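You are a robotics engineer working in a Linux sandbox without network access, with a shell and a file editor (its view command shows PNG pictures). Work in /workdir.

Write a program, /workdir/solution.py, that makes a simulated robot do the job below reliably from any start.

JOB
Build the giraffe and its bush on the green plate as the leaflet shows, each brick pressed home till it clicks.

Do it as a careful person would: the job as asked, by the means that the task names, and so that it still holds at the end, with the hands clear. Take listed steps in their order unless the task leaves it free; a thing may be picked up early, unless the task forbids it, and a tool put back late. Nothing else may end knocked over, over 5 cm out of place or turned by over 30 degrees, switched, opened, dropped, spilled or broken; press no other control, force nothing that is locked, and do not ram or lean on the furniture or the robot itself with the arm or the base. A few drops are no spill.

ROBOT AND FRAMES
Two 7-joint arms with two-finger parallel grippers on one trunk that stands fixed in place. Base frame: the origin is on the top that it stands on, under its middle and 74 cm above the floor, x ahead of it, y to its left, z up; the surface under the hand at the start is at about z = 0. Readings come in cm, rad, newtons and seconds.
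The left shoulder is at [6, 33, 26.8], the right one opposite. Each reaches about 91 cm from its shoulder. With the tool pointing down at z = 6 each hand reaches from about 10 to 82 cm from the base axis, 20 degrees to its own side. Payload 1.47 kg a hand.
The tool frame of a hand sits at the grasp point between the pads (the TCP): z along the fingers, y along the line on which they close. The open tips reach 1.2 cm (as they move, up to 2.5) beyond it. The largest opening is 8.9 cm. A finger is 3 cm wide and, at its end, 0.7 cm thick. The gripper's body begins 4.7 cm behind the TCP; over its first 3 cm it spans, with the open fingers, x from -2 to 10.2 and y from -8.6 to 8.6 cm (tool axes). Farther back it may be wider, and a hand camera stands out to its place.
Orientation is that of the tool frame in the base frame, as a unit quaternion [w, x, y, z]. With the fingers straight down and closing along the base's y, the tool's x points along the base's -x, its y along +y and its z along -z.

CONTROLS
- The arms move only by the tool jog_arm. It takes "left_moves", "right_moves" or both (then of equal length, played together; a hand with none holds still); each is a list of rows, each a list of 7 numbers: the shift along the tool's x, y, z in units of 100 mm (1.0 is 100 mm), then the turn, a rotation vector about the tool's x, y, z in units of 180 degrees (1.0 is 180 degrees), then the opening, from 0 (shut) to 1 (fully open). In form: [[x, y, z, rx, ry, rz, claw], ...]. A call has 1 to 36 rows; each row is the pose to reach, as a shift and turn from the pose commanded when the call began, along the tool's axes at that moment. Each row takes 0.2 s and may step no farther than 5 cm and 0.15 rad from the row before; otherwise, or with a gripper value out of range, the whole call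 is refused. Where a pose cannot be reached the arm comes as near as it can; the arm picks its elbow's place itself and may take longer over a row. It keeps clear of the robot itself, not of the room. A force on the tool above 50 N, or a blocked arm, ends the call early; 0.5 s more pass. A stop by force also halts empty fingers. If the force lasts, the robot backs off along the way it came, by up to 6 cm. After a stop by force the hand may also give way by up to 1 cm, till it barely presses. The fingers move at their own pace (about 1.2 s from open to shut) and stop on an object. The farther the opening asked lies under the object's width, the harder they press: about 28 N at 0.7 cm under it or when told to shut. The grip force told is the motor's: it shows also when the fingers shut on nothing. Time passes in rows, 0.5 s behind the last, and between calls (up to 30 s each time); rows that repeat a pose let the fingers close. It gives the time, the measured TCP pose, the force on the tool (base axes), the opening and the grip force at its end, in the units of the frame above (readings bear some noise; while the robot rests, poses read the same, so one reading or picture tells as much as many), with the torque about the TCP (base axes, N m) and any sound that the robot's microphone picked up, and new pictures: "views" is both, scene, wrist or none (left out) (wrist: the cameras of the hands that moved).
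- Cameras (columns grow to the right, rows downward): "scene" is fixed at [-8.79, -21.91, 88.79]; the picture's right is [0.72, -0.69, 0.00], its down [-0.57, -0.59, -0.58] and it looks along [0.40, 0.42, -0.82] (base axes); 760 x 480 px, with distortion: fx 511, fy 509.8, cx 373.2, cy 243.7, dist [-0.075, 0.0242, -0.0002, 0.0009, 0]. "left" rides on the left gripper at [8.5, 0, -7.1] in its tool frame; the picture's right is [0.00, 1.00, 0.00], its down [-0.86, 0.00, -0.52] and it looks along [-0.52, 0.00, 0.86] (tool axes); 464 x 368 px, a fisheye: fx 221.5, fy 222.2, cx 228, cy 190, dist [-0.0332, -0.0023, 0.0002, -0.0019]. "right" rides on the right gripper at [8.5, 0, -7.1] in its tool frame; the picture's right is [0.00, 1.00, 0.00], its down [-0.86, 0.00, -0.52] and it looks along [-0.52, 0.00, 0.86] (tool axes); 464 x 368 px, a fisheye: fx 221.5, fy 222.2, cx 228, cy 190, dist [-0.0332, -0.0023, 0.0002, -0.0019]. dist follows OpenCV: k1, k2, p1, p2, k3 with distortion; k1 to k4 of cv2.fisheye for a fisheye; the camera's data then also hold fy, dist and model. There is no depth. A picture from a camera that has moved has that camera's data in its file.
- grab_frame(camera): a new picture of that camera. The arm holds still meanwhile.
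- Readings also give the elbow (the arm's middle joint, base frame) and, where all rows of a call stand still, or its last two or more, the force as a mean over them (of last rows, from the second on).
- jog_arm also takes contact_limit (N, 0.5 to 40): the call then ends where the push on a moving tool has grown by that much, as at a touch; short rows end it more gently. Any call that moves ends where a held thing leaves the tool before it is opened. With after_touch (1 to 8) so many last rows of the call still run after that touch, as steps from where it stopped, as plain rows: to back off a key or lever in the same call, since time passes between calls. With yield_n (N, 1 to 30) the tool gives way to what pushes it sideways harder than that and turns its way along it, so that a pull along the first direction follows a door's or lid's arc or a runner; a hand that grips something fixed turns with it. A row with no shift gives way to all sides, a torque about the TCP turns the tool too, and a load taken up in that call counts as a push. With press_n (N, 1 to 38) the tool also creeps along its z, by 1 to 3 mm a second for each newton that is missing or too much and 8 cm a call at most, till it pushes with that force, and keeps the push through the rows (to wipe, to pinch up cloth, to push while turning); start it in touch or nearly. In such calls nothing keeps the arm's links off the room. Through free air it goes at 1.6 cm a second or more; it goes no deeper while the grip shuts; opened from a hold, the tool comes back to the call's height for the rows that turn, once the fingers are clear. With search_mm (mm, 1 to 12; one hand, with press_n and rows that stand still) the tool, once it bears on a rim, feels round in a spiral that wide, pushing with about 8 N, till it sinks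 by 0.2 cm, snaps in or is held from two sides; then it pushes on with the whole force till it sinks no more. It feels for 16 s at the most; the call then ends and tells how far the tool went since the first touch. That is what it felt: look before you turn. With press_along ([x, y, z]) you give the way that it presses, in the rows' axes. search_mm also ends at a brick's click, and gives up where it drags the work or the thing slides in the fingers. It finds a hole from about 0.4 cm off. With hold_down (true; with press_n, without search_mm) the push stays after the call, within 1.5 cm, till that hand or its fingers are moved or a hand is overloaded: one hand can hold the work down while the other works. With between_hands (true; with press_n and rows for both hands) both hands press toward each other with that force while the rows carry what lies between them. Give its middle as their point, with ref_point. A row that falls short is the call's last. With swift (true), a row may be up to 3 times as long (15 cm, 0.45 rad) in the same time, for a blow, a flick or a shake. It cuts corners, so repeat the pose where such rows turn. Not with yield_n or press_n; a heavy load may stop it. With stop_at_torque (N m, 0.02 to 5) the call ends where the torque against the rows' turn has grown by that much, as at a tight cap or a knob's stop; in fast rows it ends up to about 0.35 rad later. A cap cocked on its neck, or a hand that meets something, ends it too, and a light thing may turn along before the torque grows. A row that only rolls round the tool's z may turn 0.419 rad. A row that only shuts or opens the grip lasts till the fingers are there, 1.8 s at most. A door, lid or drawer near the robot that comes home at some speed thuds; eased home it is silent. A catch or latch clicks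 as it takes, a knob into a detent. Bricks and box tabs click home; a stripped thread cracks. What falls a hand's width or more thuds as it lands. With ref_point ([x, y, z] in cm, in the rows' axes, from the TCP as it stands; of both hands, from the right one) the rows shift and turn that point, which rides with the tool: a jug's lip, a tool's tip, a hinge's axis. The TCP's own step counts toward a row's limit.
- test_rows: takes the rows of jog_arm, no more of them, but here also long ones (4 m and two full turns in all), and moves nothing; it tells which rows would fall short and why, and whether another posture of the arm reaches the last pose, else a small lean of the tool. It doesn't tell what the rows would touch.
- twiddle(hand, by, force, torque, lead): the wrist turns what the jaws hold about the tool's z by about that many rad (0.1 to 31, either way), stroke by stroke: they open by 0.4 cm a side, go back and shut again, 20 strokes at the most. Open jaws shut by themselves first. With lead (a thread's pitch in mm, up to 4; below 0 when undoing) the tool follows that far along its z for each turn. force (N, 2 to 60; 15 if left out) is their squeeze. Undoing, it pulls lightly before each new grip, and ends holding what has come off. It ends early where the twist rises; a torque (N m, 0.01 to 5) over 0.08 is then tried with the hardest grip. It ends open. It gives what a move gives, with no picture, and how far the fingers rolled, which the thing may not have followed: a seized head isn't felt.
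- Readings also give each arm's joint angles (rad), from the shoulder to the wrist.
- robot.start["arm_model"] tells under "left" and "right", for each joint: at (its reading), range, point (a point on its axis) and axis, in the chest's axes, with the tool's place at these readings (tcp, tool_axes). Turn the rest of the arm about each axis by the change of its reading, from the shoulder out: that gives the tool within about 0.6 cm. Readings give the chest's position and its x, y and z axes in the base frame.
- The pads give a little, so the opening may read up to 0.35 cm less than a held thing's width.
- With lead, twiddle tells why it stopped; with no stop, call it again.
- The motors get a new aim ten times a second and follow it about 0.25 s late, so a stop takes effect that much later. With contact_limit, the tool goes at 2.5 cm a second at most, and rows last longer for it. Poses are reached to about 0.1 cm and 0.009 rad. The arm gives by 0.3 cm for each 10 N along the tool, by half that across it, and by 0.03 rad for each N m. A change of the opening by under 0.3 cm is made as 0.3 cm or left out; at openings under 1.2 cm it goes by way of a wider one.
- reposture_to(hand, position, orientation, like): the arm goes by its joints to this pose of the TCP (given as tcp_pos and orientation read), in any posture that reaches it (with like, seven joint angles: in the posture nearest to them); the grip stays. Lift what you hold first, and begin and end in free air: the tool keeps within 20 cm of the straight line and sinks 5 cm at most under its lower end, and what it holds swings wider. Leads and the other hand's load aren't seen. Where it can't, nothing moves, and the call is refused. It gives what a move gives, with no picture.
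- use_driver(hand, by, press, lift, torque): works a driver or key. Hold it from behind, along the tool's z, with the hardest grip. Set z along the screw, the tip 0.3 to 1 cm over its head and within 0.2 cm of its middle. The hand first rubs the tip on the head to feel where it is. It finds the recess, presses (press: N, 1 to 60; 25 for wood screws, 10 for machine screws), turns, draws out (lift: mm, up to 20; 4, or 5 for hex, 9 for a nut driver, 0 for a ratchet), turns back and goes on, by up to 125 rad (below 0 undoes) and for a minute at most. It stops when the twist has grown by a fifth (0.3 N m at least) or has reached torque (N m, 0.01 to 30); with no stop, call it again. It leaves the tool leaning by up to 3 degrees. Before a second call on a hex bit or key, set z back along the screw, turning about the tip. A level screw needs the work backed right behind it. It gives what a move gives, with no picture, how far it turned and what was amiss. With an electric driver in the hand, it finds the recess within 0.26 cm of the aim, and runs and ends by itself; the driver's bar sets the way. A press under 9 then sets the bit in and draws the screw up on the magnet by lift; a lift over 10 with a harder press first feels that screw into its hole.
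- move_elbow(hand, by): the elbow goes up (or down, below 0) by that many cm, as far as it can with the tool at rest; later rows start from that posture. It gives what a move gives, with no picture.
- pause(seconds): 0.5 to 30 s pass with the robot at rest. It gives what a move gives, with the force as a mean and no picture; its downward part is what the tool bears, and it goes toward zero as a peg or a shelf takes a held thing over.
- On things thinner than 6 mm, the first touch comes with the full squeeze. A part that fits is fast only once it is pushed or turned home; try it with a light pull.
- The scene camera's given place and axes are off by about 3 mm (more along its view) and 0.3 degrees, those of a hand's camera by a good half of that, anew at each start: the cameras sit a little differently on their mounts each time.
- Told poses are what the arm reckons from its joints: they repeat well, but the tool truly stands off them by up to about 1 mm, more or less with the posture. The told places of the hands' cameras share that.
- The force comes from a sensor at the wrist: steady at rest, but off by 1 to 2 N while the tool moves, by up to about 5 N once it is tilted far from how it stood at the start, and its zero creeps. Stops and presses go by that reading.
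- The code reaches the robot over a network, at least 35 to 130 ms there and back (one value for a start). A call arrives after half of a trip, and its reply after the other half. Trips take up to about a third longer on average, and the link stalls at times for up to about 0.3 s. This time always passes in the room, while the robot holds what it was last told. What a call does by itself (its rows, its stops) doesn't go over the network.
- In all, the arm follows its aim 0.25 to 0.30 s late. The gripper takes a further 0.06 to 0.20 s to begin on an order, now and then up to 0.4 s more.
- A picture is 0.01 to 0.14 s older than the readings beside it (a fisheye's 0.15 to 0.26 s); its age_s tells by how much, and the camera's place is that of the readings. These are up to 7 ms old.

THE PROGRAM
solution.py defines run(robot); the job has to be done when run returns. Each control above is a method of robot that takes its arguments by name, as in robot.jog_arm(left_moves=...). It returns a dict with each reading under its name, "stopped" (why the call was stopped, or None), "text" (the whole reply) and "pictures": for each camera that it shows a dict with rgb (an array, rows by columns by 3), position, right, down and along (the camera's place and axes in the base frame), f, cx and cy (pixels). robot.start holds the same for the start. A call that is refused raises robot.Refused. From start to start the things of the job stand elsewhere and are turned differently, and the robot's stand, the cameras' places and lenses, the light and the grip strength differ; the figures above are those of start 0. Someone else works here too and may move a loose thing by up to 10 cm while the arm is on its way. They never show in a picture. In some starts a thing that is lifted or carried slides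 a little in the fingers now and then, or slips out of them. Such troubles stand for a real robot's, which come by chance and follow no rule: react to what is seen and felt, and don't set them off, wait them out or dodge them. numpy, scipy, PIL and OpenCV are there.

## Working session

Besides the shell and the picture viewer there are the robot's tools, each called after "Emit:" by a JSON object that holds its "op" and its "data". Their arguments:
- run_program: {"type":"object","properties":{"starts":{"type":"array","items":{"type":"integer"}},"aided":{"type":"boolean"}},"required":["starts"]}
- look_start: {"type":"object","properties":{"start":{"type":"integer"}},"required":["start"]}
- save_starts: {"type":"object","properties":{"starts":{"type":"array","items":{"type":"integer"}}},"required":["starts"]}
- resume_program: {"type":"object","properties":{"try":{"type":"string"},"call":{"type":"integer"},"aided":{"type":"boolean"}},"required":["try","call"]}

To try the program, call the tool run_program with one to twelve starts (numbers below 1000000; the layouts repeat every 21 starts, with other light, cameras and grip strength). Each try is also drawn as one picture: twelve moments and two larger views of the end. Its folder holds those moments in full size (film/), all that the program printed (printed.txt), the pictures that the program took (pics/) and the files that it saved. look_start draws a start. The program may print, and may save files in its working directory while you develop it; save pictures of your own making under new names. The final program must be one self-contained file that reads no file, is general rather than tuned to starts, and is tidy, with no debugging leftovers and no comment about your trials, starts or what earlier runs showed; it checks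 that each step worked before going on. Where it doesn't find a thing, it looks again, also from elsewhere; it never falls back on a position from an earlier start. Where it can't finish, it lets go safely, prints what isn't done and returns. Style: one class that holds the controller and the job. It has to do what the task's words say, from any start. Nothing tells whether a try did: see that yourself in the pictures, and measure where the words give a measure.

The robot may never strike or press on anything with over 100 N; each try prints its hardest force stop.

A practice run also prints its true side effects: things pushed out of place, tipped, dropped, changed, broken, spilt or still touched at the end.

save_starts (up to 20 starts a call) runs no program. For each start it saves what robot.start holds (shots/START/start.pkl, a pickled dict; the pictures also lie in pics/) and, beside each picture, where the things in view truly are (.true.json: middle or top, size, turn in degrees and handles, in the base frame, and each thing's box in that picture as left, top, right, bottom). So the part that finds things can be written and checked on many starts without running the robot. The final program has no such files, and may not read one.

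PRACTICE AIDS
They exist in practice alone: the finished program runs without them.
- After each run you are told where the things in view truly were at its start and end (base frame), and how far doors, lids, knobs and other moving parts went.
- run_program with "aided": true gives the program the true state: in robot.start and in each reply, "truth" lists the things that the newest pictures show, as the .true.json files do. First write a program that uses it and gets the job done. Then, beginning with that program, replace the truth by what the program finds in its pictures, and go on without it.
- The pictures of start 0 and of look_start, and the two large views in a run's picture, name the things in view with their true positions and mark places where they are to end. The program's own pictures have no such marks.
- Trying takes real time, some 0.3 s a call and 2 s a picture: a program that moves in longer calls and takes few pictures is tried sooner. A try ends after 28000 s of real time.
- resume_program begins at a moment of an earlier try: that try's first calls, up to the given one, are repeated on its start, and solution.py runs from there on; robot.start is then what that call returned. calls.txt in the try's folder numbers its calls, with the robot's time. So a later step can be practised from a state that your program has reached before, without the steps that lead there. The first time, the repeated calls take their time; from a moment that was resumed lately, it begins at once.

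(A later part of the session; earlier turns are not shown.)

```bash
cd /workdir && cat src/00_head.py src/10_geom.py src/15_view.py src/20_fit.py
```

```text
"""Builds the brick giraffe and its bush on the green plate.

Lengths are in cm, angles in rad, and a pose is a 4 x 4 matrix. A brick's frame
lies in the middle of its underside, z through the studs, x along its length
(downhill on a sloped brick).
"""
from itertools import chain, islice, product
from types import SimpleNamespace as Record

import cv2
import numpy as np
from scipy import ndimage
from scipy.spatial.transform import Rotation

PITCH, LAYER, PLATE = 1.6, 1.92, 0.64
STUD_HEIGHT, STUD_RADIUS, STUD_BORE = 0.44, 0.47, 0.30
PLAY, LIP, WALL = 0.015, 0.5, 0.33

# Studs along, studs across, form.
SHAPES = {
    "plate": (8, 6, "box"), "2x2": (2, 2, "box"), "2x3": (3, 2, "box"), "2x6": (6, 2, "box"),
    "2x2 slope": (2, 2, "slope"), "2x3 slope": (3, 2, "slope"),
    "2x2 round": (2, 2, "round"), "1x1 round": (1, 1, "round"),
}
KINDS = {
    "green": ["plate"], "lime": ["2x2 round"], "orange": ["2x2"], "brown": ["2x2", "1x1 round"],
    "yellow": ["2x2", "2x2 slope", "2x3", "2x3 slope", "2x6"],
}

# The leaflet's steps in their order: colour, kind, middle on the plate (in studs), layer, quarter turns.
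STEPS = [
    ("lime", "2x2 round", 0, -2, 0, 0), ("brown", "2x2", -2, 1, 0, 0), ("brown", "2x2", 2, 1, 0, 0),
    ("yellow", "2x2", -2, 1, 1, 0), ("yellow", "2x2", 2, 1, 1, 0),
    ("yellow", "2x6", 0, 1, 2, 0),
    ("yellow", "2x2 slope", -2, 1, 3, 2), ("orange", "2x2", 0, 1, 3, 0), ("yellow", "2x2", 2, 1, 3, 0),
    ("yellow", "2x2 slope", 0, 1, 4, 2), ("orange", "2x2", 2, 1, 4, 0),
    ("yellow", "2x2", 2, 1, 5, 0), ("orange", "2x2", 2, 1, 6, 0),
    ("yellow", "2x3", 2.5, 1, 7, 0),
    ("yellow", "2x3 slope", 2.5, 1, 8, 0),
    ("brown", "1x1 round", 1.5, 0.5, 9, 0), ("brown", "1x1 round", 1.5, 1.5, 9, 0),
]
LEAFLET_WIDTH, LEAFLET_DEPTH, LEAFLET_RIDGE, LEAFLET_HEIGHT = 42.0, 19.3, 14.4, 26.5

SHOULDERS = {"left": np.array([6.0, 33.0, 0.0]), "right": np.array([6.0, -33.0, 0.0])}
SIDES = {"left": 1, "right": -1}
FULL_GAP, MAX_TWIST, PAD = 8.89, 2.85, 1.6
PARK_HEIGHT, SURVEY_HEIGHT, PICK_HOVER, PLACE_HOVER, PLACE_NEAR = 37.0, 32.0, 6.5, 4.2, 0.75
SURVEY_RADII = (36.0, 29.0, 44.0)
NEAR = 25.0  # the range up to which a sighting is exact enough to grip by
ARM_LEAN = 0.4  # how far the arm gives outward for each cm that it gives upward
HELD_OFFSET = (0.055, -0.01, 0)  # how much nearer to the camera a held brick is than its outline makes it seem
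ON_STUDS = 0.37  # how high over its seat the tool stays while the brick stands on top of the studs
TRAVEL = 0.33  # how far it sinks from there at the least, on its way home
DRAG_FORCE, FIRM_FORCE, HELD_FORCE, TAMP_FORCES = 6.0, 15.0, 25.0, (30.0, 40.0)
RUB = 0.1 * np.array([(0, 0), (1, 0), (1, 1), (0, 0), (-1, -1), (-1, 0), (0, 0), (1, -1), (0, -1), (0, 0),
                      (0, 1), (-1, 1), (0, 0), (0, 0)])
SEARCH = 0.15 * np.array([(0, 0), (-1, 0.3), (0.8, 0), (-0.3, 1), (-0.3, -1), (-1.5, 0.7), (-1.5, -0.7), (1.3, 0.7),
                          (1.3, -0.7), (-2.3, 0)])
PITCH_RANGE = np.radians([-33, 57])  # how far the fingers can lean with their tips on the table
# Ways to take a brick that is awkward to get at: the fingers' pitch and their shift along the brick.
LEANS = list(product(np.radians([0, -15, 20, -25, -33, 35, 47, 57]), (0, 0.45, -0.45, 0.9, -0.9, 1.35, -1.35)))
ASKEW = (0, -0.35, 0.35, -0.7, 0.7, -2.75, 2.75)  # twists at which the fingers may turn a brick square as they shut
# Ways to put the finger tips on a thing to slide it: twist, pitch and roll.
DRAG_LEANS = list(product(np.arange(-7, 8) * 0.35, (0, 0.3, -0.3, -0.55), (0, 0.12, -0.12))) + [
    (side * twist, 0, side * roll) for side, twist, roll in product((1, -1), (1.57, 1.25, 1.9), (0.65, 0.75, 0.85))]
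MAX_SETBACKS = 12  # in a row, with no brick built between them


class GiraffeBuilder:
    def __init__(self, robot):
        self.robot, self.reply = robot, robot.start
        self.nudges = [self.pose(nudge[:3], nudge[3:]) for nudge in 1e-4 * np.eye(6)]
        self.shapes = {name: self.make_shape(name) for name in SHAPES}
        self.slots = [Record(colour=colour, shape=self.shapes[name],
                             place=self.pose([x * PITCH, y * PITCH, PLATE + layer * LAYER], [0, 0, turns * np.pi / 2]))
                      for colour, name, x, y, layer, turns in STEPS]
        self.mounts = {}  # each hand camera's pose in its tool frame
        self.table_tints = {}  # how the table looks to each of them
        self.aims = {hand: self.tool(hand) for hand in SIDES}  # the tool poses last asked for
        self.gaps = {hand: FULL_GAP for hand in SIDES}  # the openings last asked for
        self.clicks = 0  # how many were heard since the held brick came over its slot
        self.bias = {hand: np.zeros(2) for hand in SIDES}  # how far from where they were seen the studs were felt
        self.rest = np.zeros(3)  # the force that the working hand last read in free air
        self.hand = "left"  # the hand at work; the other one is parked
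        self.held = None  # the brick in that hand, with its pose in the tool frame
        self.plate = None  # the plate's pose
        self.failed = []  # hands and tool poses that were tried in vain
        self.built = []  # the slots that are filled
        self.bricks = []  # the loose bricks
        self.handled = None  # the colour and kind of the brick that the fingers last went for
        self.upset = {}  # where bricks of a colour and kind may have fallen or tipped over
        self.visited = []  # doubtful places that had a closer look since a brick was last touched
        self.surveys = 0
        self.leaflet = None  # the pose of the middle of its front edge, x pointing behind it
        self.furniture = np.zeros((0, 3))  # points on what rises beside the table
        self.table = np.zeros((0, 2))  # places where things were found, so that there is table between them

    # ---------------------------------------------------------------- geometry

    @staticmethod
    def pose(place=(0, 0, 0), turn=(0, 0, 0)):
        """The pose with that origin and that rotation vector."""
        pose = np.eye(4)
        pose[:3, :3] = cv2.Rodrigues(np.array(turn, float))[0]
        pose[:3, 3] = place
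        return pose

    @staticmethod
    def carry(pose, points):
        """Points of a pose's frame, in the frame around it."""
        return np.asarray(points) @ pose[:3, :3].T + pose[:3, 3]

    @staticmethod
    def within(pose, points):
        """Points of the frame around a pose, in the pose's frame."""
        return (np.asarray(points) - pose[:3, 3]) @ pose[:3, :3]

    @staticmethod
    def wrap(angle):
        return (angle + np.pi) % (2 * np.pi) - np.pi

    @staticmethod
    def yaw(pose):
        return np.arctan2(pose[1, 0], pose[0, 0])

    def spun(self, pose, angle):
        """A pose turned about its own z."""
        return pose @ self.pose(turn=[0, 0, angle])

    def raised(self, tool, height):
        """A tool pose drawn up, and back where the fingers lean."""
        return self.pose(height * np.r_[-tool[:2, 2], 1]) @ tool

    def flat(self, pose):
        """A pose set level on the table."""
        return self.pose([*pose[:2, 3], 0], [0, 0, self.yaw(pose)])

    @staticmethod
    def between(start, goal):
        """The shift and the rotation vector from one pose to another, in the first one's axes."""
        change = np.linalg.inv(start) @ goal
        return change[:3, 3], Rotation.from_matrix(change[:3, :3]).as_rotvec()

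    @staticmethod
    def line(a, b, weight=1.0, step=0.2):
        """Edge samples (point, tangent, weight) along a line, short of its ends."""
        a, b = np.array(a, float), np.array(b, float)
        length = np.linalg.norm(b - a)
        along = np.linspace(0.14, length - 0.14, max(2, int(length / step)))[:, None]
        tangent = (b - a) / length
        return np.hstack([a + along * tangent, np.tile([*tangent, weight], (len(along), 1))])

    @staticmethod
    def ring(middle, radius, count, weight=1.0):
        """Edge samples round a level circle."""
        angle = (np.arange(count) + 0.5) * 2 * np.pi / count
        cos, sin, zero = np.cos(angle), np.sin(angle), np.zeros(count)
        return np.c_[middle + radius * np.c_[cos, sin, zero], -sin, cos, zero, zero + weight]

    def cylinder(self, radius, top, weight=1.0):
        """The edges, corners and bounding planes of an upright cylinder."""
        edges = np.vstack([self.ring([0, 0, z], radius, int(30.7 * radius), weight) for z in (0, top)])
        planes = [[*normal, radius] for normal in self.ring([0, 0, 0], 1, 32)[:, :3]] + [[0, 0, 1, top], [0, 0, -1, 0]]
        return Record(form="round", half=np.array([radius] * 2), top=top, studs=np.zeros((0, 3)), edges=edges,
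                      corners=edges[:, :3], planes=np.array(planes), hollow=self.ring([0, 0, 0], radius - WALL, 24))

    def prism(self, x, y, top, form):
        """The same for a plain or a sloped block."""
        profile = [(-x, 0), (x, 0), (x, top), (-x, top)]
        if form == "slope":
            profile[2:3] = [(x, LIP), (PITCH - PLAY - x, top)]
        edges, planes = [], [[0, 1, 0, y], [0, -1, 0, y]]
        for (ax, az), (bx, bz) in zip(profile, profile[1:] + profile[:1]):
            edges += [self.line((ax, side, az), (bx, side, bz)) for side in (-y, y)]
            edges.append(self.line((ax, -y, az), (ax, y, az)))
            normal = np.array([bz - az, 0, ax - bx]) / np.hypot(bz - az, ax - bx)
            planes.append([*normal, normal @ (ax, 0, az)])
        inner = np.array([[1, 1, 0], [-1, 1, 0], [-1, -1, 0], [1, -1, 0]]) * [x - WALL, y - WALL, 0]
        return Record(form=form, half=np.array([x, y]), top=top, edges=np.vstack(edges), planes=np.array(planes),
                      corners=np.array([(px, side, pz) for px, pz in profile for side in (-y, y)]),
                      hollow=np.vstack([self.line(inner[i - 1], inner[i]) for i in range(4)]))

    def make_shape(self, name):
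        """One kind of brick as it stands upright, with the ways in which it can lie after a fall."""
        long, wide, form = SHAPES[name]
        x, y = long * PITCH / 2 - PLAY, wide * PITCH / 2 - PLAY
        top = PLATE if name == "plate" else LAYER
        shape = self.cylinder(x, top) if form == "round" else self.prism(x, y, top, form)
        shape.name, shape.kind, shape.twins = name, shape, 1 if form == "slope" else 4 if long == wide else 2
        shape.studs = np.array([[(i - (long - 1) / 2) * PITCH, (j - (wide - 1) / 2) * PITCH, top + STUD_HEIGHT]
                                for i in range(1 if form == "slope" else long) for j in range(wide)])
        rims = np.vstack([self.ring(stud, STUD_RADIUS, 10)[:, :3] for stud in shape.studs])
        waist = [self.ring([0, 0, share * top], x, 16)[:, :3] for share in (0.25, 0.5, 0.75) if form == "round"]
        shape.outline = np.vstack([shape.corners, rims])
        shape.skin = np.vstack([shape.corners, rims[::2], shape.edges[::2, :3], *waist])
        shape.edges = np.vstack([shape.edges] + [self.ring(stud, STUD_BORE, 10, 0.3) for stud in shape.studs])
        shape.ups = np.array([[0.0, 0, 1]])
        downs = [(0, 0, -1), (0, 0, 1), (1, 0, 0)] + [(0, 1, 0)] * (long > wide) + [(1, 1, 0)] * (name == "2x2 round")
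        if form == "slope":
            face_down = top + STUD_HEIGHT - LIP, 0, x - shape.studs[0, 0] - STUD_RADIUS
            downs[1:] = (-1, 0, 0), (0, 1, 0), (0, -1, 0), face_down
        shape.fallen = [self.lay(shape, np.array(down) / np.linalg.norm(down)) for down in downs]
        return shape

    def lay(self, shape, down):
        """A shape as it lies when that direction of its own points down; x runs the way its studs point.

        Its ups are the directions of which one has to be turned upward next, to get it on its feet.
        """
        on_side = abs(down[2]) < 1
        ahead = [0, 0, 1] - down[2] * down if on_side else np.array([1.0, 0, 0])
        ahead /= np.linalg.norm(ahead)
        lie = np.eye(4)
        lie[:3, :3] = ahead, np.cross(ahead, down), -down
        outline = self.carry(lie, shape.outline)
        low, high = outline.min(0), outline.max(0)
        lie[:3, 3] = -np.r_[(low + high)[:2] / 2, low[2]]
        ups = lie[None, :3, 2]
        if down[2] == 1 or (on_side and high[1] - low[1] > FULL_GAP):
            ups = np.array([[0, 1, 0], [0, -1, 0], [1, 0, 0], [-1, 0, 0]])
        body = Record(**{**vars(shape), "edges": np.vstack([shape.edges, shape.hollow]), "studs": np.zeros((0, 3))})
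        stud = self.cylinder(STUD_RADIUS, STUD_HEIGHT, 0.4)
        return Record(name=shape.name, kind=shape, form="box" if on_side and shape.form == "round" else shape.form,
                      lie=lie, ups=ups, half=(high - low)[:2] / 2, top=high[2] - low[2],
                      twins=1 if on_side else shape.twins,
                      parts=[(body, lie)] + [(stud, lie @ self.pose(top - [0, 0, STUD_HEIGHT])) for top in shape.studs],
                      **{key: self.carry(lie, getattr(shape, key)) for key in ("corners", "outline", "skin")})

    # -------------------------------------------------- gripper and hand camera

    @staticmethod
    def tip(gap):
        """How far the finger tips reach beyond the TCP at this opening."""
        return np.sqrt(5.5 ** 2 - (gap / 2 - 0.9) ** 2) - 3.0

    def gripper_boxes(self, gap):
        """Low and high corners, in the tool frame, of boxes round the fingers and then the body."""
        tip, inner = self.tip(gap), gap / 2
        finger = np.array([[[-1.6, inner, tip - 2.0], [1.6, inner + 0.75, tip]],
                           [[-1.6, inner, -4.7], [1.6, inner + 1.35, tip - 0.45]],
                           [[-1.9, inner, -4.7], [1.9, inner + 2.0, tip - 3.9]],
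                           [[-1.9, inner, -4.7], [1.9, min(inner + 4.3, 8.6), tip - 5.0]]])
        span = min(max(inner + 4.3, 6.4), 8.6)
        body = [[[-2.2, -span, -8.0], [2.2, span, -4.7]], [[0, -3.5, -11.0], [11.0, 3.5, -4.7]],
                [[-5.0, -6.0, -32.0], [5.0, 6.0, -7.7]]]
        return np.vstack([finger, np.sort(finger * [1, -1, 1], axis=1), body])

    @staticmethod
    def box_corners(boxes):
        return np.array([list(product(*box.T)) for box in boxes])

    def finger_edges(self, gap):
        """The outline of the finger ends as the hand's camera sees it."""
        tip, edges = self.tip(gap) - 0.21, []
        for side in (-1, 1):
            pad, back = side * (gap / 2 + 0.02), side * (gap / 2 + 0.7)
            edges += [self.line((-1.46, pad, tip - 0.3), (-1.46, pad, tip - 2.4)),
                      self.line((-1.1, pad, tip), (1.0, pad, tip)),
                      self.line((1.6, back, tip - 0.2), (1.6, back, tip - 1.6)),
                      self.line((1.58, pad + side * 0.08, tip - 0.1), (1.58, back - side * 0.1, tip - 0.1), 2, 0.12)]
        return np.vstack(edges)

    @staticmethod
    def told_tool(reply, hand):
        """The tool's pose in a reply."""
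        w, x, y, z = reply[hand + "_orientation"]
        tool = np.eye(4)
        tool[:3, :3], tool[:3, 3] = Rotation.from_quat([x, y, z, w]).as_matrix(), reply[hand + "_tcp_pos"]
        return tool

    def make_view(self, reply, hand):
        """A hand camera's picture with its geometry and the part of it that the gripper leaves clear."""
        picture, tool = reply["pictures"][hand], self.told_tool(reply, hand)
        if hand not in self.mounts:
            axes = Rotation.from_matrix(np.c_[picture["right"], picture["down"], picture["along"]])
            self.mounts[hand] = np.linalg.inv(tool) @ self.pose(picture["position"], axes.as_rotvec())
        rgb = np.asarray(picture["rgb"], np.float32)
        view = Record(tool=tool, eye=tool @ self.mounts[hand], gap=reply[hand + "_finger_gap"], clock=reply["clock"],
                      smooth=cv2.GaussianBlur(rgb, (0, 0), 0.6), dist=np.array(picture["dist"]),
                      focal=np.array([picture["f"], picture["fy"]]), centre=np.array([picture["cx"], picture["cy"]]))
        covered = np.ones(rgb.shape[:2], np.uint8)
        cv2.circle(covered, tuple(np.int32(view.centre)), int(view.focal[0]), 0, -1)
        covered[:2] = covered[int(self.project(view, self.carry(tool, [1.9, 0, -4.4]))[1]):] = 1
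        for corners in self.box_corners(self.gripper_boxes(view.gap)[:8]):
            self.paint(covered, self.project(view, self.carry(tool, corners)))
        view.clear = 1 - cv2.dilate(covered, np.ones((3, 3), np.uint8))
        red, green, blue = np.moveaxis(np.log(view.smooth + 6), 2, 0)
        view.tint = np.dstack([green - red, blue - green, red])
        if hand in self.table_tints:
            view.colours = self.sort_colours(view, self.table_tints[hand])
        soft = np.log(view.smooth + 25)
        view.relief = np.linalg.norm(soft - cv2.medianBlur(soft, 5), axis=2) + 1e-4
        return view

    @staticmethod
    def paint(mask, pixels, value=1):
        """Fills the convex hull of these pixels."""
        cv2.fillConvexPoly(mask, cv2.convexHull(np.int32(np.round(pixels * 16))), value, cv2.LINE_8, 4)
        return mask

    def calibrate(self, hand, replies):
        """Learns where a camera sits, from the fingers in its pictures, and what tint it gives the table."""
        table = np.array(list(product(range(12, 36), range(-28, 29), [0])))
        fits, tints = [], []
        for view in (self.make_view(reply, hand) for reply in replies):
            pixels, edges = self.project(view, table), self.finger_edges(view.gap)
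            near = np.linalg.norm(table - view.eye[:3, 3], axis=1) < 1.4 * view.eye[2, 3] + 5
            tints.append(self.sample(view.tint, pixels[near & (self.sample(view.clear, pixels) > 0.5)]))
            for depth in (-0.5, 0, 0.5):
                fit = self.fit(view, view.tool @ self.pose([0, 0, depth]), lambda pose: edges,
                               [0.5] * 3 + [1e-4] * 3, (8, 6, 4, 2.5, 1.5, 1.5))
                fits.append((fit.score, self.within(view.tool, fit.pose[:3, 3])))
        best = max(score for score, _ in fits)
        self.mounts[hand][:3, 3] -= np.median([shift for score, shift in fits if score > best - 0.1], axis=0)
        self.table_tints[hand] = np.median(np.vstack(tints), axis=0)

    # ------------------------------------------------- fitting models to edges

    def project(self, view, points):
        """Where points of the base frame lie in a hand camera's picture."""
        seen = self.within(view.eye, points)
        aside = np.hypot(seen[..., 0], seen[..., 1]) + 1e-9
        angle = np.minimum(np.arctan2(aside, seen[..., 2]), 1.5)
        radius = angle * np.polyval([*view.dist[::-1], 1], angle ** 2)
        return seen[..., :2] * (radius / aside)[..., None] * view.focal + view.centre

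    def back_project(self, view, pixels, height):
        """Where the rays of these pixels meet a level plane."""
        flat = (np.asarray(pixels, float) - view.centre) / view.focal
        radius = np.linalg.norm(flat, axis=-1, keepdims=True) + 1e-9
        angle = radius
        for _ in range(6):
            angle = radius / np.polyval([*view.dist[::-1], 1], np.minimum(angle, 1.4) ** 2)
        ray = np.concatenate([flat / radius * np.sin(angle), np.cos(angle)], -1) @ view.eye[:3, :3].T
        return view.eye[:3, 3] + ray * (height - view.eye[2, 3]) / np.minimum(ray[..., 2:], -1e-3)

    @staticmethod
    def sample(image, pixels, mode=cv2.INTER_NEAREST):
        """An image's values at pixels given in an array of any shape; zero outside."""
        flat = pixels.reshape(-1, 2).astype(np.float32)
        grid = np.vstack([flat, np.zeros((1024 - len(flat) % 1024, 2), np.float32)]).reshape(-1, 1024, 2)
        values = cv2.remap(image, grid, None, mode).reshape(-1, *image.shape[2:])
        return values[:len(flat)].reshape(pixels.shape[:-1] + image.shape[2:])

    def hidden(self, view, points, shape, pose):
        """Which points a brick hides from the camera."""
        start = self.within(pose, points)
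        way = self.within(pose, view.eye[:3, 3]) - start
        room = shape.planes[:, 3] - 0.012 - start @ shape.planes[:, :3].T
        rate = way @ shape.planes[:, :3].T + 1e-12
        enter = np.where(rate < 0, room / rate, 0).max(1)
        leave = np.where(rate > 0, room / rate, 1).min(1)
        hidden = np.maximum(enter, 0) < leave
        for share in (0.02, 0.5, 0.95):
            along = (shape.top + share * STUD_HEIGHT - start[:, 2]) / (way[:, 2] + 1e-12)
            crossing = start[:, :2] + along[:, None] * way[:, :2]
            apart = np.linalg.norm(crossing[:, None] - shape.studs[:, :2], axis=2).min(1, initial=9)
            hidden |= (along > 0) & (along < 1) & (apart < STUD_RADIUS + 0.05)
        return hidden

    def visible_edges(self, view, pose, parts, others=()):
        """The edge samples of parts (shape, pose within pose) that neither they nor others hide in a view."""
        found = []
        for shape, place in parts:
            edges = shape.edges
            if shape.form == "round":
                eye = self.within(pose @ place, view.eye[:3, 3])
                spread = np.arccos(min(1, shape.half[0] / (np.hypot(*eye[:2]) + 1e-9)))
                for angle in np.arctan2(eye[1], eye[0]) + np.array([-spread, spread]):
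                    foot = shape.half[0] * np.array([np.cos(angle), np.sin(angle), 0])
                    edges = np.vstack([edges, self.line(foot, foot + [0, 0, shape.top], edges[0, 6])])
            found.append(np.c_[self.carry(place, edges[:, :3]), edges[:, 3:6] @ place[:3, :3].T, edges[:, 6]])
        edges = np.vstack(found)
        edges = edges[self.sample(view.clear, self.project(view, self.carry(pose, edges[:, :3]))) > 0]
        for shape, place in [(shape, pose @ place) for shape, place in parts] + list(others):
            edges = edges[~self.hidden(view, self.carry(pose, edges[:, :3]), shape, place)]
        return edges

    def match_edges(self, view, pose, edges, reach):
        """For each sample: pixels to the nearest edge, its strength, and how the pose moves the sample."""
        pixels = self.project(view, self.carry(pose, edges[:, :3]))
        along = self.project(view, self.carry(pose, edges[:, :3] + 0.01 * edges[:, 3:6])) - pixels
        scale = np.linalg.norm(along, axis=1, keepdims=True) + 1e-9
        along /= scale
        across = along[:, ::-1] * [1, -1]
        steps = np.arange(-reach - 1, reach + 1.1, 0.5)
        probes = pixels[:, None] + steps[:, None] * across[:, None]
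        profile = sum(self.sample(view.smooth, probes + shift * along[:, None], cv2.INTER_CUBIC)
                      for shift in (-0.7, 0, 0.7)) / 3
        slope = np.linalg.norm(profile[:, 2:] - profile[:, :-2], axis=2)
        before, here, after = slope[:, :-2], slope[:, 1:-1], slope[:, 2:]
        steps = steps[2:-2]
        merit = (here > before) * (here >= after) * here / (here + 25) / (1 + (steps / reach) ** 2)
        best = np.arange(len(edges)), merit.argmax(1)
        bend = np.minimum(before[best] - 2 * here[best] + after[best], -1e-6)
        miss = steps[best[1]] + np.clip(0.25 * (before[best] - after[best]) / bend, -0.25, 0.25)
        strength = (merit[best] > 0) * here[best] ** 2 / (here[best] ** 2 + 36)
        moves = np.stack([((self.project(view, self.carry(pose @ nudge, edges[:, :3])) - pixels) * across).sum(1)
                          for nudge in self.nudges], 1) / 1e-4
        return miss, strength, np.minimum(1, scale[:, 0] / 0.06), moves

    def fit(self, view, guess, edges_at, spread, reaches=(4, 2.5, 1.5, 1.5)):
        """Moves a model from guess onto the picture's edges.

        spread tells how far it may be off along and about its own axes. Gives the pose,
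        the share of its edges that were found and the number of samples in sight.
        """
        stiffness = np.diag(1 / np.square(spread))
        change, pose, score, edges = np.zeros(6), guess, 0.0, []
        for reach in reaches:
            edges = edges_at(pose)
            if len(edges) < 12:
                return Record(pose=guess, score=0.0, count=0)
            miss, strength, size, moves = self.match_edges(view, pose, edges, reach)
            worth = edges[:, 6] * size
            step = np.zeros(6)
            for width in reach * np.array([0.8, 0.5, 0.3, 0.25]):
                weight = worth * strength / (1 + ((miss - moves @ step) / width) ** 2) ** 2
                step = np.linalg.solve(moves.T @ (moves * weight[:, None]) + stiffness,
                                       moves.T @ (weight * miss) - stiffness @ change)
            change += step
            pose = guess @ self.pose(change[:3], change[3:])
            score = np.average(strength * np.exp(-((miss - moves @ step) / 0.7) ** 2), weights=worth)
        return Record(pose=pose, score=score, count=len(edges))
```

```bash
cd /workdir && cat src/30_find.py
```

```text
    # ---------------------------------------------------------- finding things

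    def sort_colours(self, view, table):
        """A mask for each colour, judged against the table, whose tint in this picture is near to the given one."""
        pixels = np.argwhere(view.clear[::4, ::4] > 0)[:, ::-1] * 4
        ground = self.back_project(view, pixels, 0)
        near = (np.linalg.norm(ground - view.eye[:3, 3], axis=1) < 1.4 * view.eye[2, 3] + 5) & (ground[:, 0] > 0)
        samples = self.sample(view.tint, pixels[near])
        for _ in range(2):
            alike = (np.abs(samples - table) < [0.1, 0.13, 0.8]).all(1)
            table = np.median(samples[alike], axis=0) if alike.any() else table
        greener, bluer, lighter = np.moveaxis(view.tint - table, 2, 0)
        reddish = greener < np.maximum(0.32 * bluer - 0.14, -0.4)
        masks = {"green": greener > np.maximum(0.28 - 0.4 * bluer, 0.27),
                 "brown": (lighter < -0.42) & (greener < -0.07) & (greener > -0.45) & (bluer > -0.3 + 0.3 * lighter),
                 "pale": (bluer > 0.14) & (greener > 0.06) & (lighter > -0.7),
                 "table": (np.abs(greener) < 0.08) & (np.abs(bluer) < 0.17) & (lighter > -0.9)}
        masks["brown"] &= reddish | (bluer > -0.25)
        masks["lime"] = (greener > 0.11) & (bluer < -0.03) & ~masks["green"]
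        masks["orange"] = reddish & ~masks["brown"] & (lighter > -0.9)
        masks["yellow"] = (bluer < -0.27) & (greener < 0.04) & ~reddish
        return {name: mask.astype(np.uint8) & view.clear for name, mask in masks.items()}

    def silhouette(self, view, shape, pose):
        return self.paint(np.zeros_like(view.clear), self.project(view, self.carry(pose, shape.outline)))

    @staticmethod
    def hull(pixels):
        """The convex hull of pixels, its area and its middle."""
        hull = cv2.convexHull(np.float32(pixels))
        moments = cv2.moments(hull)
        area = moments["m00"] + 1e-6
        return hull, area, np.array([moments["m10"], moments["m01"]]) / area

    @staticmethod
    def disc(radius):
        return cv2.getStructuringElement(cv2.MORPH_ELLIPSE, (2 * radius + 1,) * 2)

    def blobs(self, mask):
        """The hulls of the patches in a mask."""
        mask = cv2.morphologyEx(cv2.morphologyEx(mask, cv2.MORPH_CLOSE, self.disc(1)), cv2.MORPH_OPEN, self.disc(1))
        hulls = map(self.hull, cv2.findContours(mask, cv2.RETR_EXTERNAL, cv2.CHAIN_APPROX_SIMPLE)[0])
        return [patch for patch in hulls if patch[1] >= 16]

    def patches(self, view, colour):
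        """The hulls of the patches of one colour that have table around them."""
        for patch in self.blobs(view.colours[colour]):
            around = self.fringe(self.paint(np.zeros_like(view.clear), patch[0])) & (view.clear > 0)
            if view.colours["table"][around].sum() > 0.3 * around.sum():
                yield patch

    def fringe(self, mask):
        return cv2.dilate(mask, self.disc(5)) > cv2.dilate(mask, self.disc(2))

    def guesses(self, view, patch, shape, floor=0.0):
        """Poses of a shape on a level floor whose silhouette is most like the patch, with the likeness."""
        hull, area, middle = patch
        height, found = floor + shape.top / 2, []
        place = self.back_project(view, middle, height)
        step = np.radians(3 if shape.half.max() > 4 else 7.5)
        for turn in [0] if shape.form == "round" else np.arange(0, 2 * np.pi / shape.twins - 0.01, step):
            pose = self.pose([*place[:2], floor], [0, 0, turn])
            outline, size, centre = self.hull(self.project(view, self.carry(pose, shape.outline)))
            pose[:3, 3] += place - self.back_project(view, centre, height)
            shared = cv2.intersectConvexConvex(hull, np.float32(outline + (middle - centre)))[0]
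            found.append((shared / (area + size - shared), pose))
        if shape is self.shapes["2x2 round"] and found[0][0] > 0.45:
            return [(found[0][0], self.spun(found[0][1], turn * np.pi / 10)) for turn in range(5)]
        return [guess for i, guess in enumerate(found)
                if guess[0] >= max(found[i - 1][0], found[(i + 1) % len(found)][0], 0.45)]

    def fit_on_table(self, view, guess, parts, reaches):
        """Fits parts that stand together on the table."""
        spread = [0.7, 0.7, 0.004 * view.eye[2, 3], 2e-3, 2e-3, 0.2 if len(parts[0][0].studs) > 1 else 1e-4]
        return self.fit(view, guess, lambda pose: self.visible_edges(view, pose, parts), spread, reaches)

    def stud_score(self, view, shape, pose):
        """From 0 to 1: whether studs show where this brick has them and a slope looks plain."""
        if shape.form == "round":
            return 1.0
        spots = shape.studs[:, None] + np.vstack([self.ring([0, 0, 0], r, 8)[:, :3] for r in (0.15, 0.35)])
        studs = np.sort(self.sample(view.relief, self.project(view, self.carry(pose, spots))).mean(1))
        if shape.form == "box":
            return min(1.0, studs[:len(studs) // 2].mean() / studs[len(studs) // 2:].mean() / 0.65)
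        x, y = shape.half
        face = np.linspace([PITCH - x, 0, LAYER], [x, 0, LIP], 9)[2:-2, None] + np.linspace(
            [0, 0.5 - y, 0], [0, y - 0.5, 0], 9)
        face = face.reshape(-1, 3)[~self.hidden(view, self.carry(pose, face.reshape(-1, 3)), shape, pose)]
        if len(face) < 10:
            return 0.8
        plain = self.sample(view.relief, self.project(view, self.carry(pose, face))).mean()
        return np.clip((1 - plain / studs.mean()) / 0.55, 0, 1)

    def sighting(self, view, colour, shape, guess):
        """A brick fitted from a guess, with its merit as an account of the picture."""
        fit = self.fit_on_table(view, guess, [(shape, np.eye(4))], (4, 2.5, 1.5, 1.5))
        inside = self.silhouette(view, shape, fit.pose)
        around, own = self.fringe(inside), view.colours[colour] > 0
        inside, merit = inside > 0, 0.0
        if fit.score > 0.38 and view.clear[inside].mean() > 0.85 and own[inside].mean() > 0.15:
            bleached = ~own & (view.smooth[..., 0] > np.percentile(view.smooth[..., 0][around], 40))
            merit = (fit.score + own[inside].mean() + 0.75 * bleached[inside].mean() + 0.04 * shape.half[0]
                     - (own | (view.clear == 0))[around].mean() + 0.3 * self.stud_score(view, shape, fit.pose))
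        return Record(colour=colour, shape=shape, pose=self.flat(fit.pose), merit=merit, seen=1, trusted=True,
                      range=self.range(view, fit.pose), clock=view.clock)

    @staticmethod
    def range(view, pose):
        return np.linalg.norm(pose[:3, 3] - view.eye[:3, 3])

    @staticmethod
    def scope(view):
        """Up to what range a view shows things well enough."""
        return max(1.42 * view.eye[2, 3] + 2, NEAR)

    def overlap(self, one, other):
        """Whether two loose bricks would share their room."""
        for a, b in ((one, other), (other, one)):
            core = np.vstack([b.shape.corners * [0.5, 0.5, 0], [0, 0, 0]]) + [0, 0, b.shape.top / 2]
            apart = np.abs(self.within(a.pose, self.carry(b.pose, core)) - [0, 0, a.shape.top / 2])
            if (apart < np.r_[a.shape.half + 0.2, a.shape.top / 2 + 0.4]).all(1).any():
                return True
        return False

    def in_sight(self, view, shape, pose):
        """The share of a thing's outline that lies in the clear part of a view."""
        return self.sample(view.clear, self.project(view, self.carry(pose, shape.outline))).mean()

    def without(self, view, parts):
        """A view with these parts (shape, pose) blanked out."""
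        covered = np.zeros_like(view.clear)
        for shape, pose in parts:
            covered |= self.silhouette(view, shape, pose)
        clear = view.clear & (1 - cv2.dilate(covered, self.disc(3)))
        colours = {name: mask & clear for name, mask in view.colours.items()}
        return Record(**{**vars(view), "clear": clear, "colours": colours})

    def is_on_table(self, pose):
        """Whether a loose thing can stand there."""
        if self.leaflet is not None:
            behind, aside, _ = self.within(self.leaflet, pose[:3, 3])
            if behind > 0 and abs(aside) < LEAFLET_WIDTH / 2:
                return False
        return pose[0, 3] > -8 and min(np.hypot(*(pose[:3, 3] - foot)[:2]) for foot in SHOULDERS.values()) > 6.5

    def forget(self, bricks):
        self.bricks = [brick for brick in self.bricks if not any(brick is gone for gone in bricks)]

    def second_guesses(self, view, old):
        """New sightings of a known brick: as it was, and as any brick with the same footprint."""
        turns = 4 if old.shape.half[0] == old.shape.half[1] else 2
        for shape in (self.shapes[name] for name in KINDS[old.colour]):
            if (shape.half == old.shape.half).all():
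                for turn in range(turns // shape.twins):
                    new = self.sighting(view, old.colour, shape, self.spun(old.pose, turn * 2 * np.pi / turns))
                    new.merit += 0.05 * (shape is old.shape and turn == 0)
                    yield new

    def outdoes(self, view, new, old):
        """Whether a new sighting is to be believed rather than an older one at its place."""
        if not new.trusted:
            return not old.trusted and new.merit - old.merit > 0.03 * (new.range - old.range) - 0.1
        close = new.range < 21 and self.in_sight(view, old.shape, old.pose) > 0.85
        return new.range < max(old.range + 6, NEAR) and (new.shape is old.shape or close or new.merit > old.merit)

    def floors(self, view, pixel):
        """The heights of the table and of those studs of the model on which a thing seen at this pixel may rest."""
        floors = {0.0}
        for shape, pose in self.standing():
            height = pose[2, 3] + shape.top + STUD_HEIGHT
            place = self.within(pose, self.back_project(view, pixel, height + 1.0))
            outside = (np.abs(place[:2]) - shape.half).max()
            if outside < 0.8:
                floors.add(round(height, 2))
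            if outside < -1.5:
                floors.discard(0.0)
        return floors

    def sink(self, shape, pose):
        """How far a brick at that pose can sink till it rests on the table or the model."""
        points = self.carry(pose, np.vstack([shape.skin * [1, share, 1] for share in (1, 0.5, 0)]))
        heights = [points[:, 2]]
        for part, place in self.standing():
            local = self.within(place, points)
            over = (np.abs(local[:, :2]) < part.half - 0.5).all(1) & (local[:, 2] > -1.0)
            heights.append(local[over, 2] - part.top - 0.75 * STUD_HEIGHT)
        return np.concatenate(heights).min()

    def stray_sighting(self, view, colour, shape, guess, known, others):
        """A fallen brick fitted from a guess; known masks what other bricks of its colour account for."""
        fit = self.fit(view, guess, lambda pose: self.visible_edges(view, pose, shape.parts, others),
                       [0.7, 0.7, 0.25, 0.12, 0.12, 0.25], (7, 4, 2.5, 1.5, 1.5))
        body, *studs = (self.paint(np.zeros_like(known), self.project(view, self.carry(fit.pose @ place, part.corners)))
                        for part, place in shape.parts)
        inside, own = body + sum(studs) > 0, view.colours[colour] > 0
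        rim = cv2.dilate(np.uint8(inside), self.disc(4)) > cv2.dilate(np.uint8(inside), self.disc(1))
        if fit.score < 0.3 or view.clear[rim].mean() < 0.8 or (own & (known == 0))[inside].mean() < 0.15:
            return None
        hollow, frame = np.zeros_like(known), fit.pose @ shape.lie
        if self.within(frame, view.eye[:3, 3])[2] < 0:
            self.paint(hollow, self.project(view, self.carry(frame, shape.kind.hollow[:, :3])))
        light = view.smooth.max(2)
        dark = light < 0.55 * np.percentile(light[inside], 75)
        tilt, sink = np.arccos(min(1.0, fit.pose[2, 2])), self.sink(shape, fit.pose)
        merit = (0.6 + fit.score + (own | (hollow > 0))[inside].mean() - (dark != (hollow > 0))[inside].mean()
                 - (1.5 * (own & (known == 0)) + (view.clear == 0))[rim].mean()
                 - 0.15 * tilt - 0.12 * abs(sink) + 0.03 * shape.lie[2, 2])
        ray = fit.pose[:3, 3] - view.eye[:3, 3]
        pose = self.pose(-ray * sink / ray[2]) @ fit.pose
        if shape is shape.kind.fallen[0] and tilt < 0.12 and pose[2, 3] < 0.3:
            shape, pose = shape.kind, self.flat(pose)
        return Record(colour=colour, shape=shape, pose=pose, merit=merit, seen=1, trusted=False,
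                      range=self.range(view, pose), clock=view.clock)

    def tilted(self, shape, pose, turn):
        """A pose tilted about the shape's middle and raised so that it stays over its floor."""
        middle = self.pose([0, 0, shape.top / 2])
        tilted = pose @ middle @ self.pose(turn=turn) @ np.linalg.inv(middle)
        return self.pose([0, 0, 0.5 * (pose[2, 3] - self.carry(tilted, shape.outline)[:, 2].min())]) @ tilted

    def account(self, view, colour, patch, known, others):
        """The fallen brick that accounts best for a patch; None if none does."""
        floors = self.floors(view, patch[2])
        place = self.pose(self.back_project(view, patch[2], max(floors) + 1))
        if self.range(view, place) > self.scope(view) or not self.is_on_table(place):
            return None
        shapes = [shape for name in KINDS[colour]
                  for shape in self.shapes[name].fallen[:None if (colour, name) in self.upset else 1]]
        guesses = sorted(((like, shape, pose) for shape, floor in product(shapes, floors)
                          for like, pose in self.guesses(view, patch, shape, floor)), key=lambda guess: -guess[0])
        guesses = [(shape, pose) for like, shape, pose in guesses[:20] if like > guesses[0][0] - 0.2]
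        near, found = [(shape, pose) for shape, pose in others if np.hypot(*(pose - place)[:2, 3]) < 12], []
        for turn in [(0, 0, 0), (0.4, 0, 0), (-0.4, 0, 0), (0, 0.4, 0), (0, -0.4, 0)]:
            found += filter(None, (self.stray_sighting(view, colour, shape, self.tilted(shape, pose, turn), known, near)
                                   for shape, pose in guesses))
            if self.range(view, place) > NEAR or any(brick.merit > 1.9 for brick in found):
                break
        return max(found, key=lambda brick: brick.merit, default=None)

    def pieces(self, mask, patch):
        """Parts of a patch from both of its ends, for where it shows bricks that touch."""
        pixels = np.argwhere(mask & self.paint(np.zeros_like(mask), patch[0]))[:, ::-1]
        along = pixels @ np.linalg.eigh(np.cov(pixels.T))[1][:, 1]
        along = (along - along.min()) / np.ptp(along)
        return [self.hull(pixels[part]) for part in (along < 0.45, along < 0.65, along > 0.35, along > 0.55)]

    def stray_sightings(self, view, colour):
        """Sightings, or None, for what neither the model nor a trusted brick explains of a colour."""
        settled = [brick for brick in self.bricks if brick.trusted]
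        others = self.standing() + [(brick.shape, brick.pose) for brick in settled]
        known = np.zeros_like(view.clear)
        for (shape, pose), own in zip(others, ["green"] + [thing.colour for thing in self.built + settled]):
            if own == colour:
                known |= cv2.dilate(self.silhouette(view, shape, pose), self.disc(2))
        for slot in self.slots[len(self.built):][:1]:
            landed = self.raised(self.plate @ slot.place, ON_STUDS)
            if slot.colour == colour and self.range(view, landed) < self.scope(view):
                yield self.stray_sighting(view, colour, slot.shape.fallen[0], landed, known, others)
        mask = view.colours[colour] & (1 - known)
        for patch in self.blobs(mask):
            brick = self.account(view, colour, patch, known, others)
            yield brick
            if patch[1] > 700 and (brick is None or brick.merit < 1.7):
                yield from (self.account(view, colour, piece, known, others) for piece in self.pieces(mask, patch))

    def upright_sightings(self, view, colour):
        """Sightings of bricks that stand on the table, for each patch of a colour."""
        for patch in self.patches(view, colour):
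            if self.range(view, self.pose(self.back_project(view, patch[2], 1))) < self.scope(view):
                guesses = sorted(((like, name, pose) for name in KINDS[colour]
                                  for like, pose in self.guesses(view, patch, self.shapes[name])),
                                 key=lambda guess: -guess[0])
                yield from (self.sighting(view, colour, self.shapes[name], pose)
                            for like, name, pose in guesses[:6] if like > guesses[0][0] - 0.17)

    def note_bricks(self, view):
        """Brings the list of loose bricks up to date with what a view shows well."""
        table, upset, found = self.without(view, self.standing()), {colour for colour, _ in self.upset}, []
        for old in self.bricks:
            distance, scene = self.range(view, old.pose), table if old.trusted else view
            if distance < self.scope(view) and self.in_sight(scene, old.shape, old.pose) > 0.85:
                if scene.colours[old.colour][self.silhouette(view, old.shape, old.pose) > 0].mean() < 0.06:
                    self.forget([old])
                elif old.trusted and distance < max(old.range + 6, NEAR):
                    again = list(self.second_guesses(table, old))
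                    old.trusted = old.colour not in upset or any(new.merit > 1.3 for new in again)
                    found += again
        for colour in ("yellow", "orange", "brown", "lime"):
            found += self.stray_sightings(view, colour) if colour in upset else self.upright_sightings(table, colour)
        taken = []
        for new in sorted(filter(None, found), key=lambda brick: -brick.merit - brick.trusted):
            if new.merit > 1.3 and self.is_on_table(new.pose) and not any(self.overlap(new, other) for other in taken):
                taken.append(new)
                rivals = [old for old in self.bricks if self.overlap(new, old)]
                for old in rivals:
                    old.seen = new.seen = max(new.seen, old.seen + 1)
                    if not old.trusted and np.linalg.norm((new.pose - old.pose)[:3, 3]) < 1.0:
                        old.clock = view.clock
                if all(self.outdoes(table, new, old) for old in rivals):
                    self.forget(rivals)
                    self.bricks.append(new)

    def model(self):
        """The plate and what is built on it, as (shape, pose on the plate)."""
        return [(self.shapes["plate"], np.eye(4))] + [(slot.shape, slot.place) for slot in self.built]

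    def standing(self, steps=None):
        """The model's parts as (shape, pose): as it is, or after so many steps."""
        parts = [(self.shapes["plate"], np.eye(4))] + [(slot.shape, slot.place) for slot in self.slots]
        count = 1 + (len(self.built) if steps is None else steps)
        return [] if self.plate is None else [(shape, self.plate @ place) for shape, place in parts[:count]]

    def model_fit(self, view, guess, reaches):
        """The model fitted from a guess; green outside its plate counts against it."""
        fit = self.fit_on_table(view, guess, self.model(), reaches)
        plate = self.silhouette(view, self.shapes["plate"], fit.pose)
        green = view.colours["green"] > 0
        inside = (green & (plate > 0)).sum()
        if fit.count < 60 or inside < 0.12 * (plate & view.clear).sum():
            fit.score = 0.0
        fit.score -= (green & (cv2.dilate(plate, self.disc(12)) > cv2.dilate(plate, self.disc(2)))).sum() / (inside + 1)
        return fit

    def find_model(self, view):
        """The best fit of the model in a view, where it was or wherever green shows; None if there is none."""
        wide = (10, 7, 4, 2.5, 1.5, 1.5)
        fits = [] if self.plate is None else [self.model_fit(view, self.plate, wide[2:])]
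        if not fits or fits[0].score < 0.58:
            guesses = [] if self.plate is None else [self.plate]
            for patch in self.patches(view, "green"):
                for _, pose in sorted(self.guesses(view, patch, self.shapes["plate"]), key=lambda g: -g[0])[:2]:
                    guesses += [pose, self.spun(pose, np.pi)] if self.built else [pose]
            fits += [self.model_fit(view, guess, wide) for guess in guesses if self.is_on_table(guess)]
        best = max(fits, key=lambda fit: fit.score, default=None)
        if best is None or best.score < 0.45 - 0.005 * len(self.built):
            return None
        if not self.built and self.plate is not None and best.pose[:2, 0] @ self.plate[:2, 0] < 0:
            best.pose = self.spun(best.pose, np.pi)
        return best

    def find_leaflet(self, views):
        """The pose of the leaflet's front edge: printed paper behind it, table before it and at its ends."""
        cell = 0.5
        x, y = np.meshgrid(np.arange(15, 85, cell), np.arange(-80, 80, cell), indexing="ij")
        ground = np.dstack([x, y, 0 * x])
        paper, ink, table, seen = (np.zeros(x.shape, np.float32) for _ in range(4))
        for view in views:
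            pixels = self.project(view, ground)
            near = np.linalg.norm(ground - view.eye[:3, 3], axis=2) < 70
            paper += near * self.sample(view.colours["pale"], pixels)
            ink += near * self.sample(view.colours["yellow"], pixels)
            table += near * self.sample(view.colours["table"], pixels)
            seen += near * self.sample(view.clear, pixels)
        printed = cv2.blur(np.float32((ink > 0.1 * seen) & (paper > 0.1 * seen)), (25, 25)) > 0.01
        evidence = np.where(table > 0.3 * seen, -1, printed * paper / np.maximum(seen, 1)).astype(np.float32)
        span = np.arange(-27, 27.1, cell)
        around = np.dstack([*np.meshgrid(span, span, indexing="ij"), np.zeros((len(span),) * 2)])
        best = (300, None)
        for turn in np.radians(np.arange(-40, 41, 2)):
            behind, aside, _ = np.moveaxis(self.within(self.pose(turn=[0, 0, turn]), around), 2, 0)
            inner = (behind > 0) & (np.abs(aside) < LEAFLET_WIDTH / 2)
            band = (np.abs(behind) < 3) & (np.abs(aside) < LEAFLET_WIDTH / 2 + 4)
            match = cv2.filter2D(evidence, -1, np.float32(band * (2 * inner - 1)), borderType=cv2.BORDER_CONSTANT)
            match -= 0.5 * cv2.filter2D(np.maximum(-evidence, 0), -1, np.float32(band), borderType=cv2.BORDER_CONSTANT)
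            if match.max() > best[0]:
                best = (match.max(), self.pose(ground.reshape(-1, 3)[match.argmax()], [0, 0, turn]))
        return best[1]

    def find_furniture(self, views):
        """Points on large pale things other than the leaflet: places that are pale in each view that shows them."""
        grid = np.moveaxis(np.mgrid[14:80:2.0, -80:90:2.0, 1:25:2.0], 0, -1)
        seen, pale = np.zeros((2, *grid.shape[:3]))
        for view in views:
            pixels = self.project(view, grid)
            shown = self.sample(view.clear, pixels) * (np.linalg.norm(grid - view.eye[:3, 3], axis=3) < 70)
            seen += shown
            pale += shown * self.sample(cv2.morphologyEx(view.colours["pale"], cv2.MORPH_CLOSE, self.disc(4)), pixels)
        solid = (seen > 1) & (pale == seen) & (np.abs(self.within(self.leaflet, grid)[..., 1]) > LEAFLET_WIDTH / 2 + 3)
        bodies = ndimage.label(solid)[0]
        return grid[solid & (np.bincount(bodies.ravel())[bodies] > 100) & ~ndimage.binary_erosion(solid)]
```

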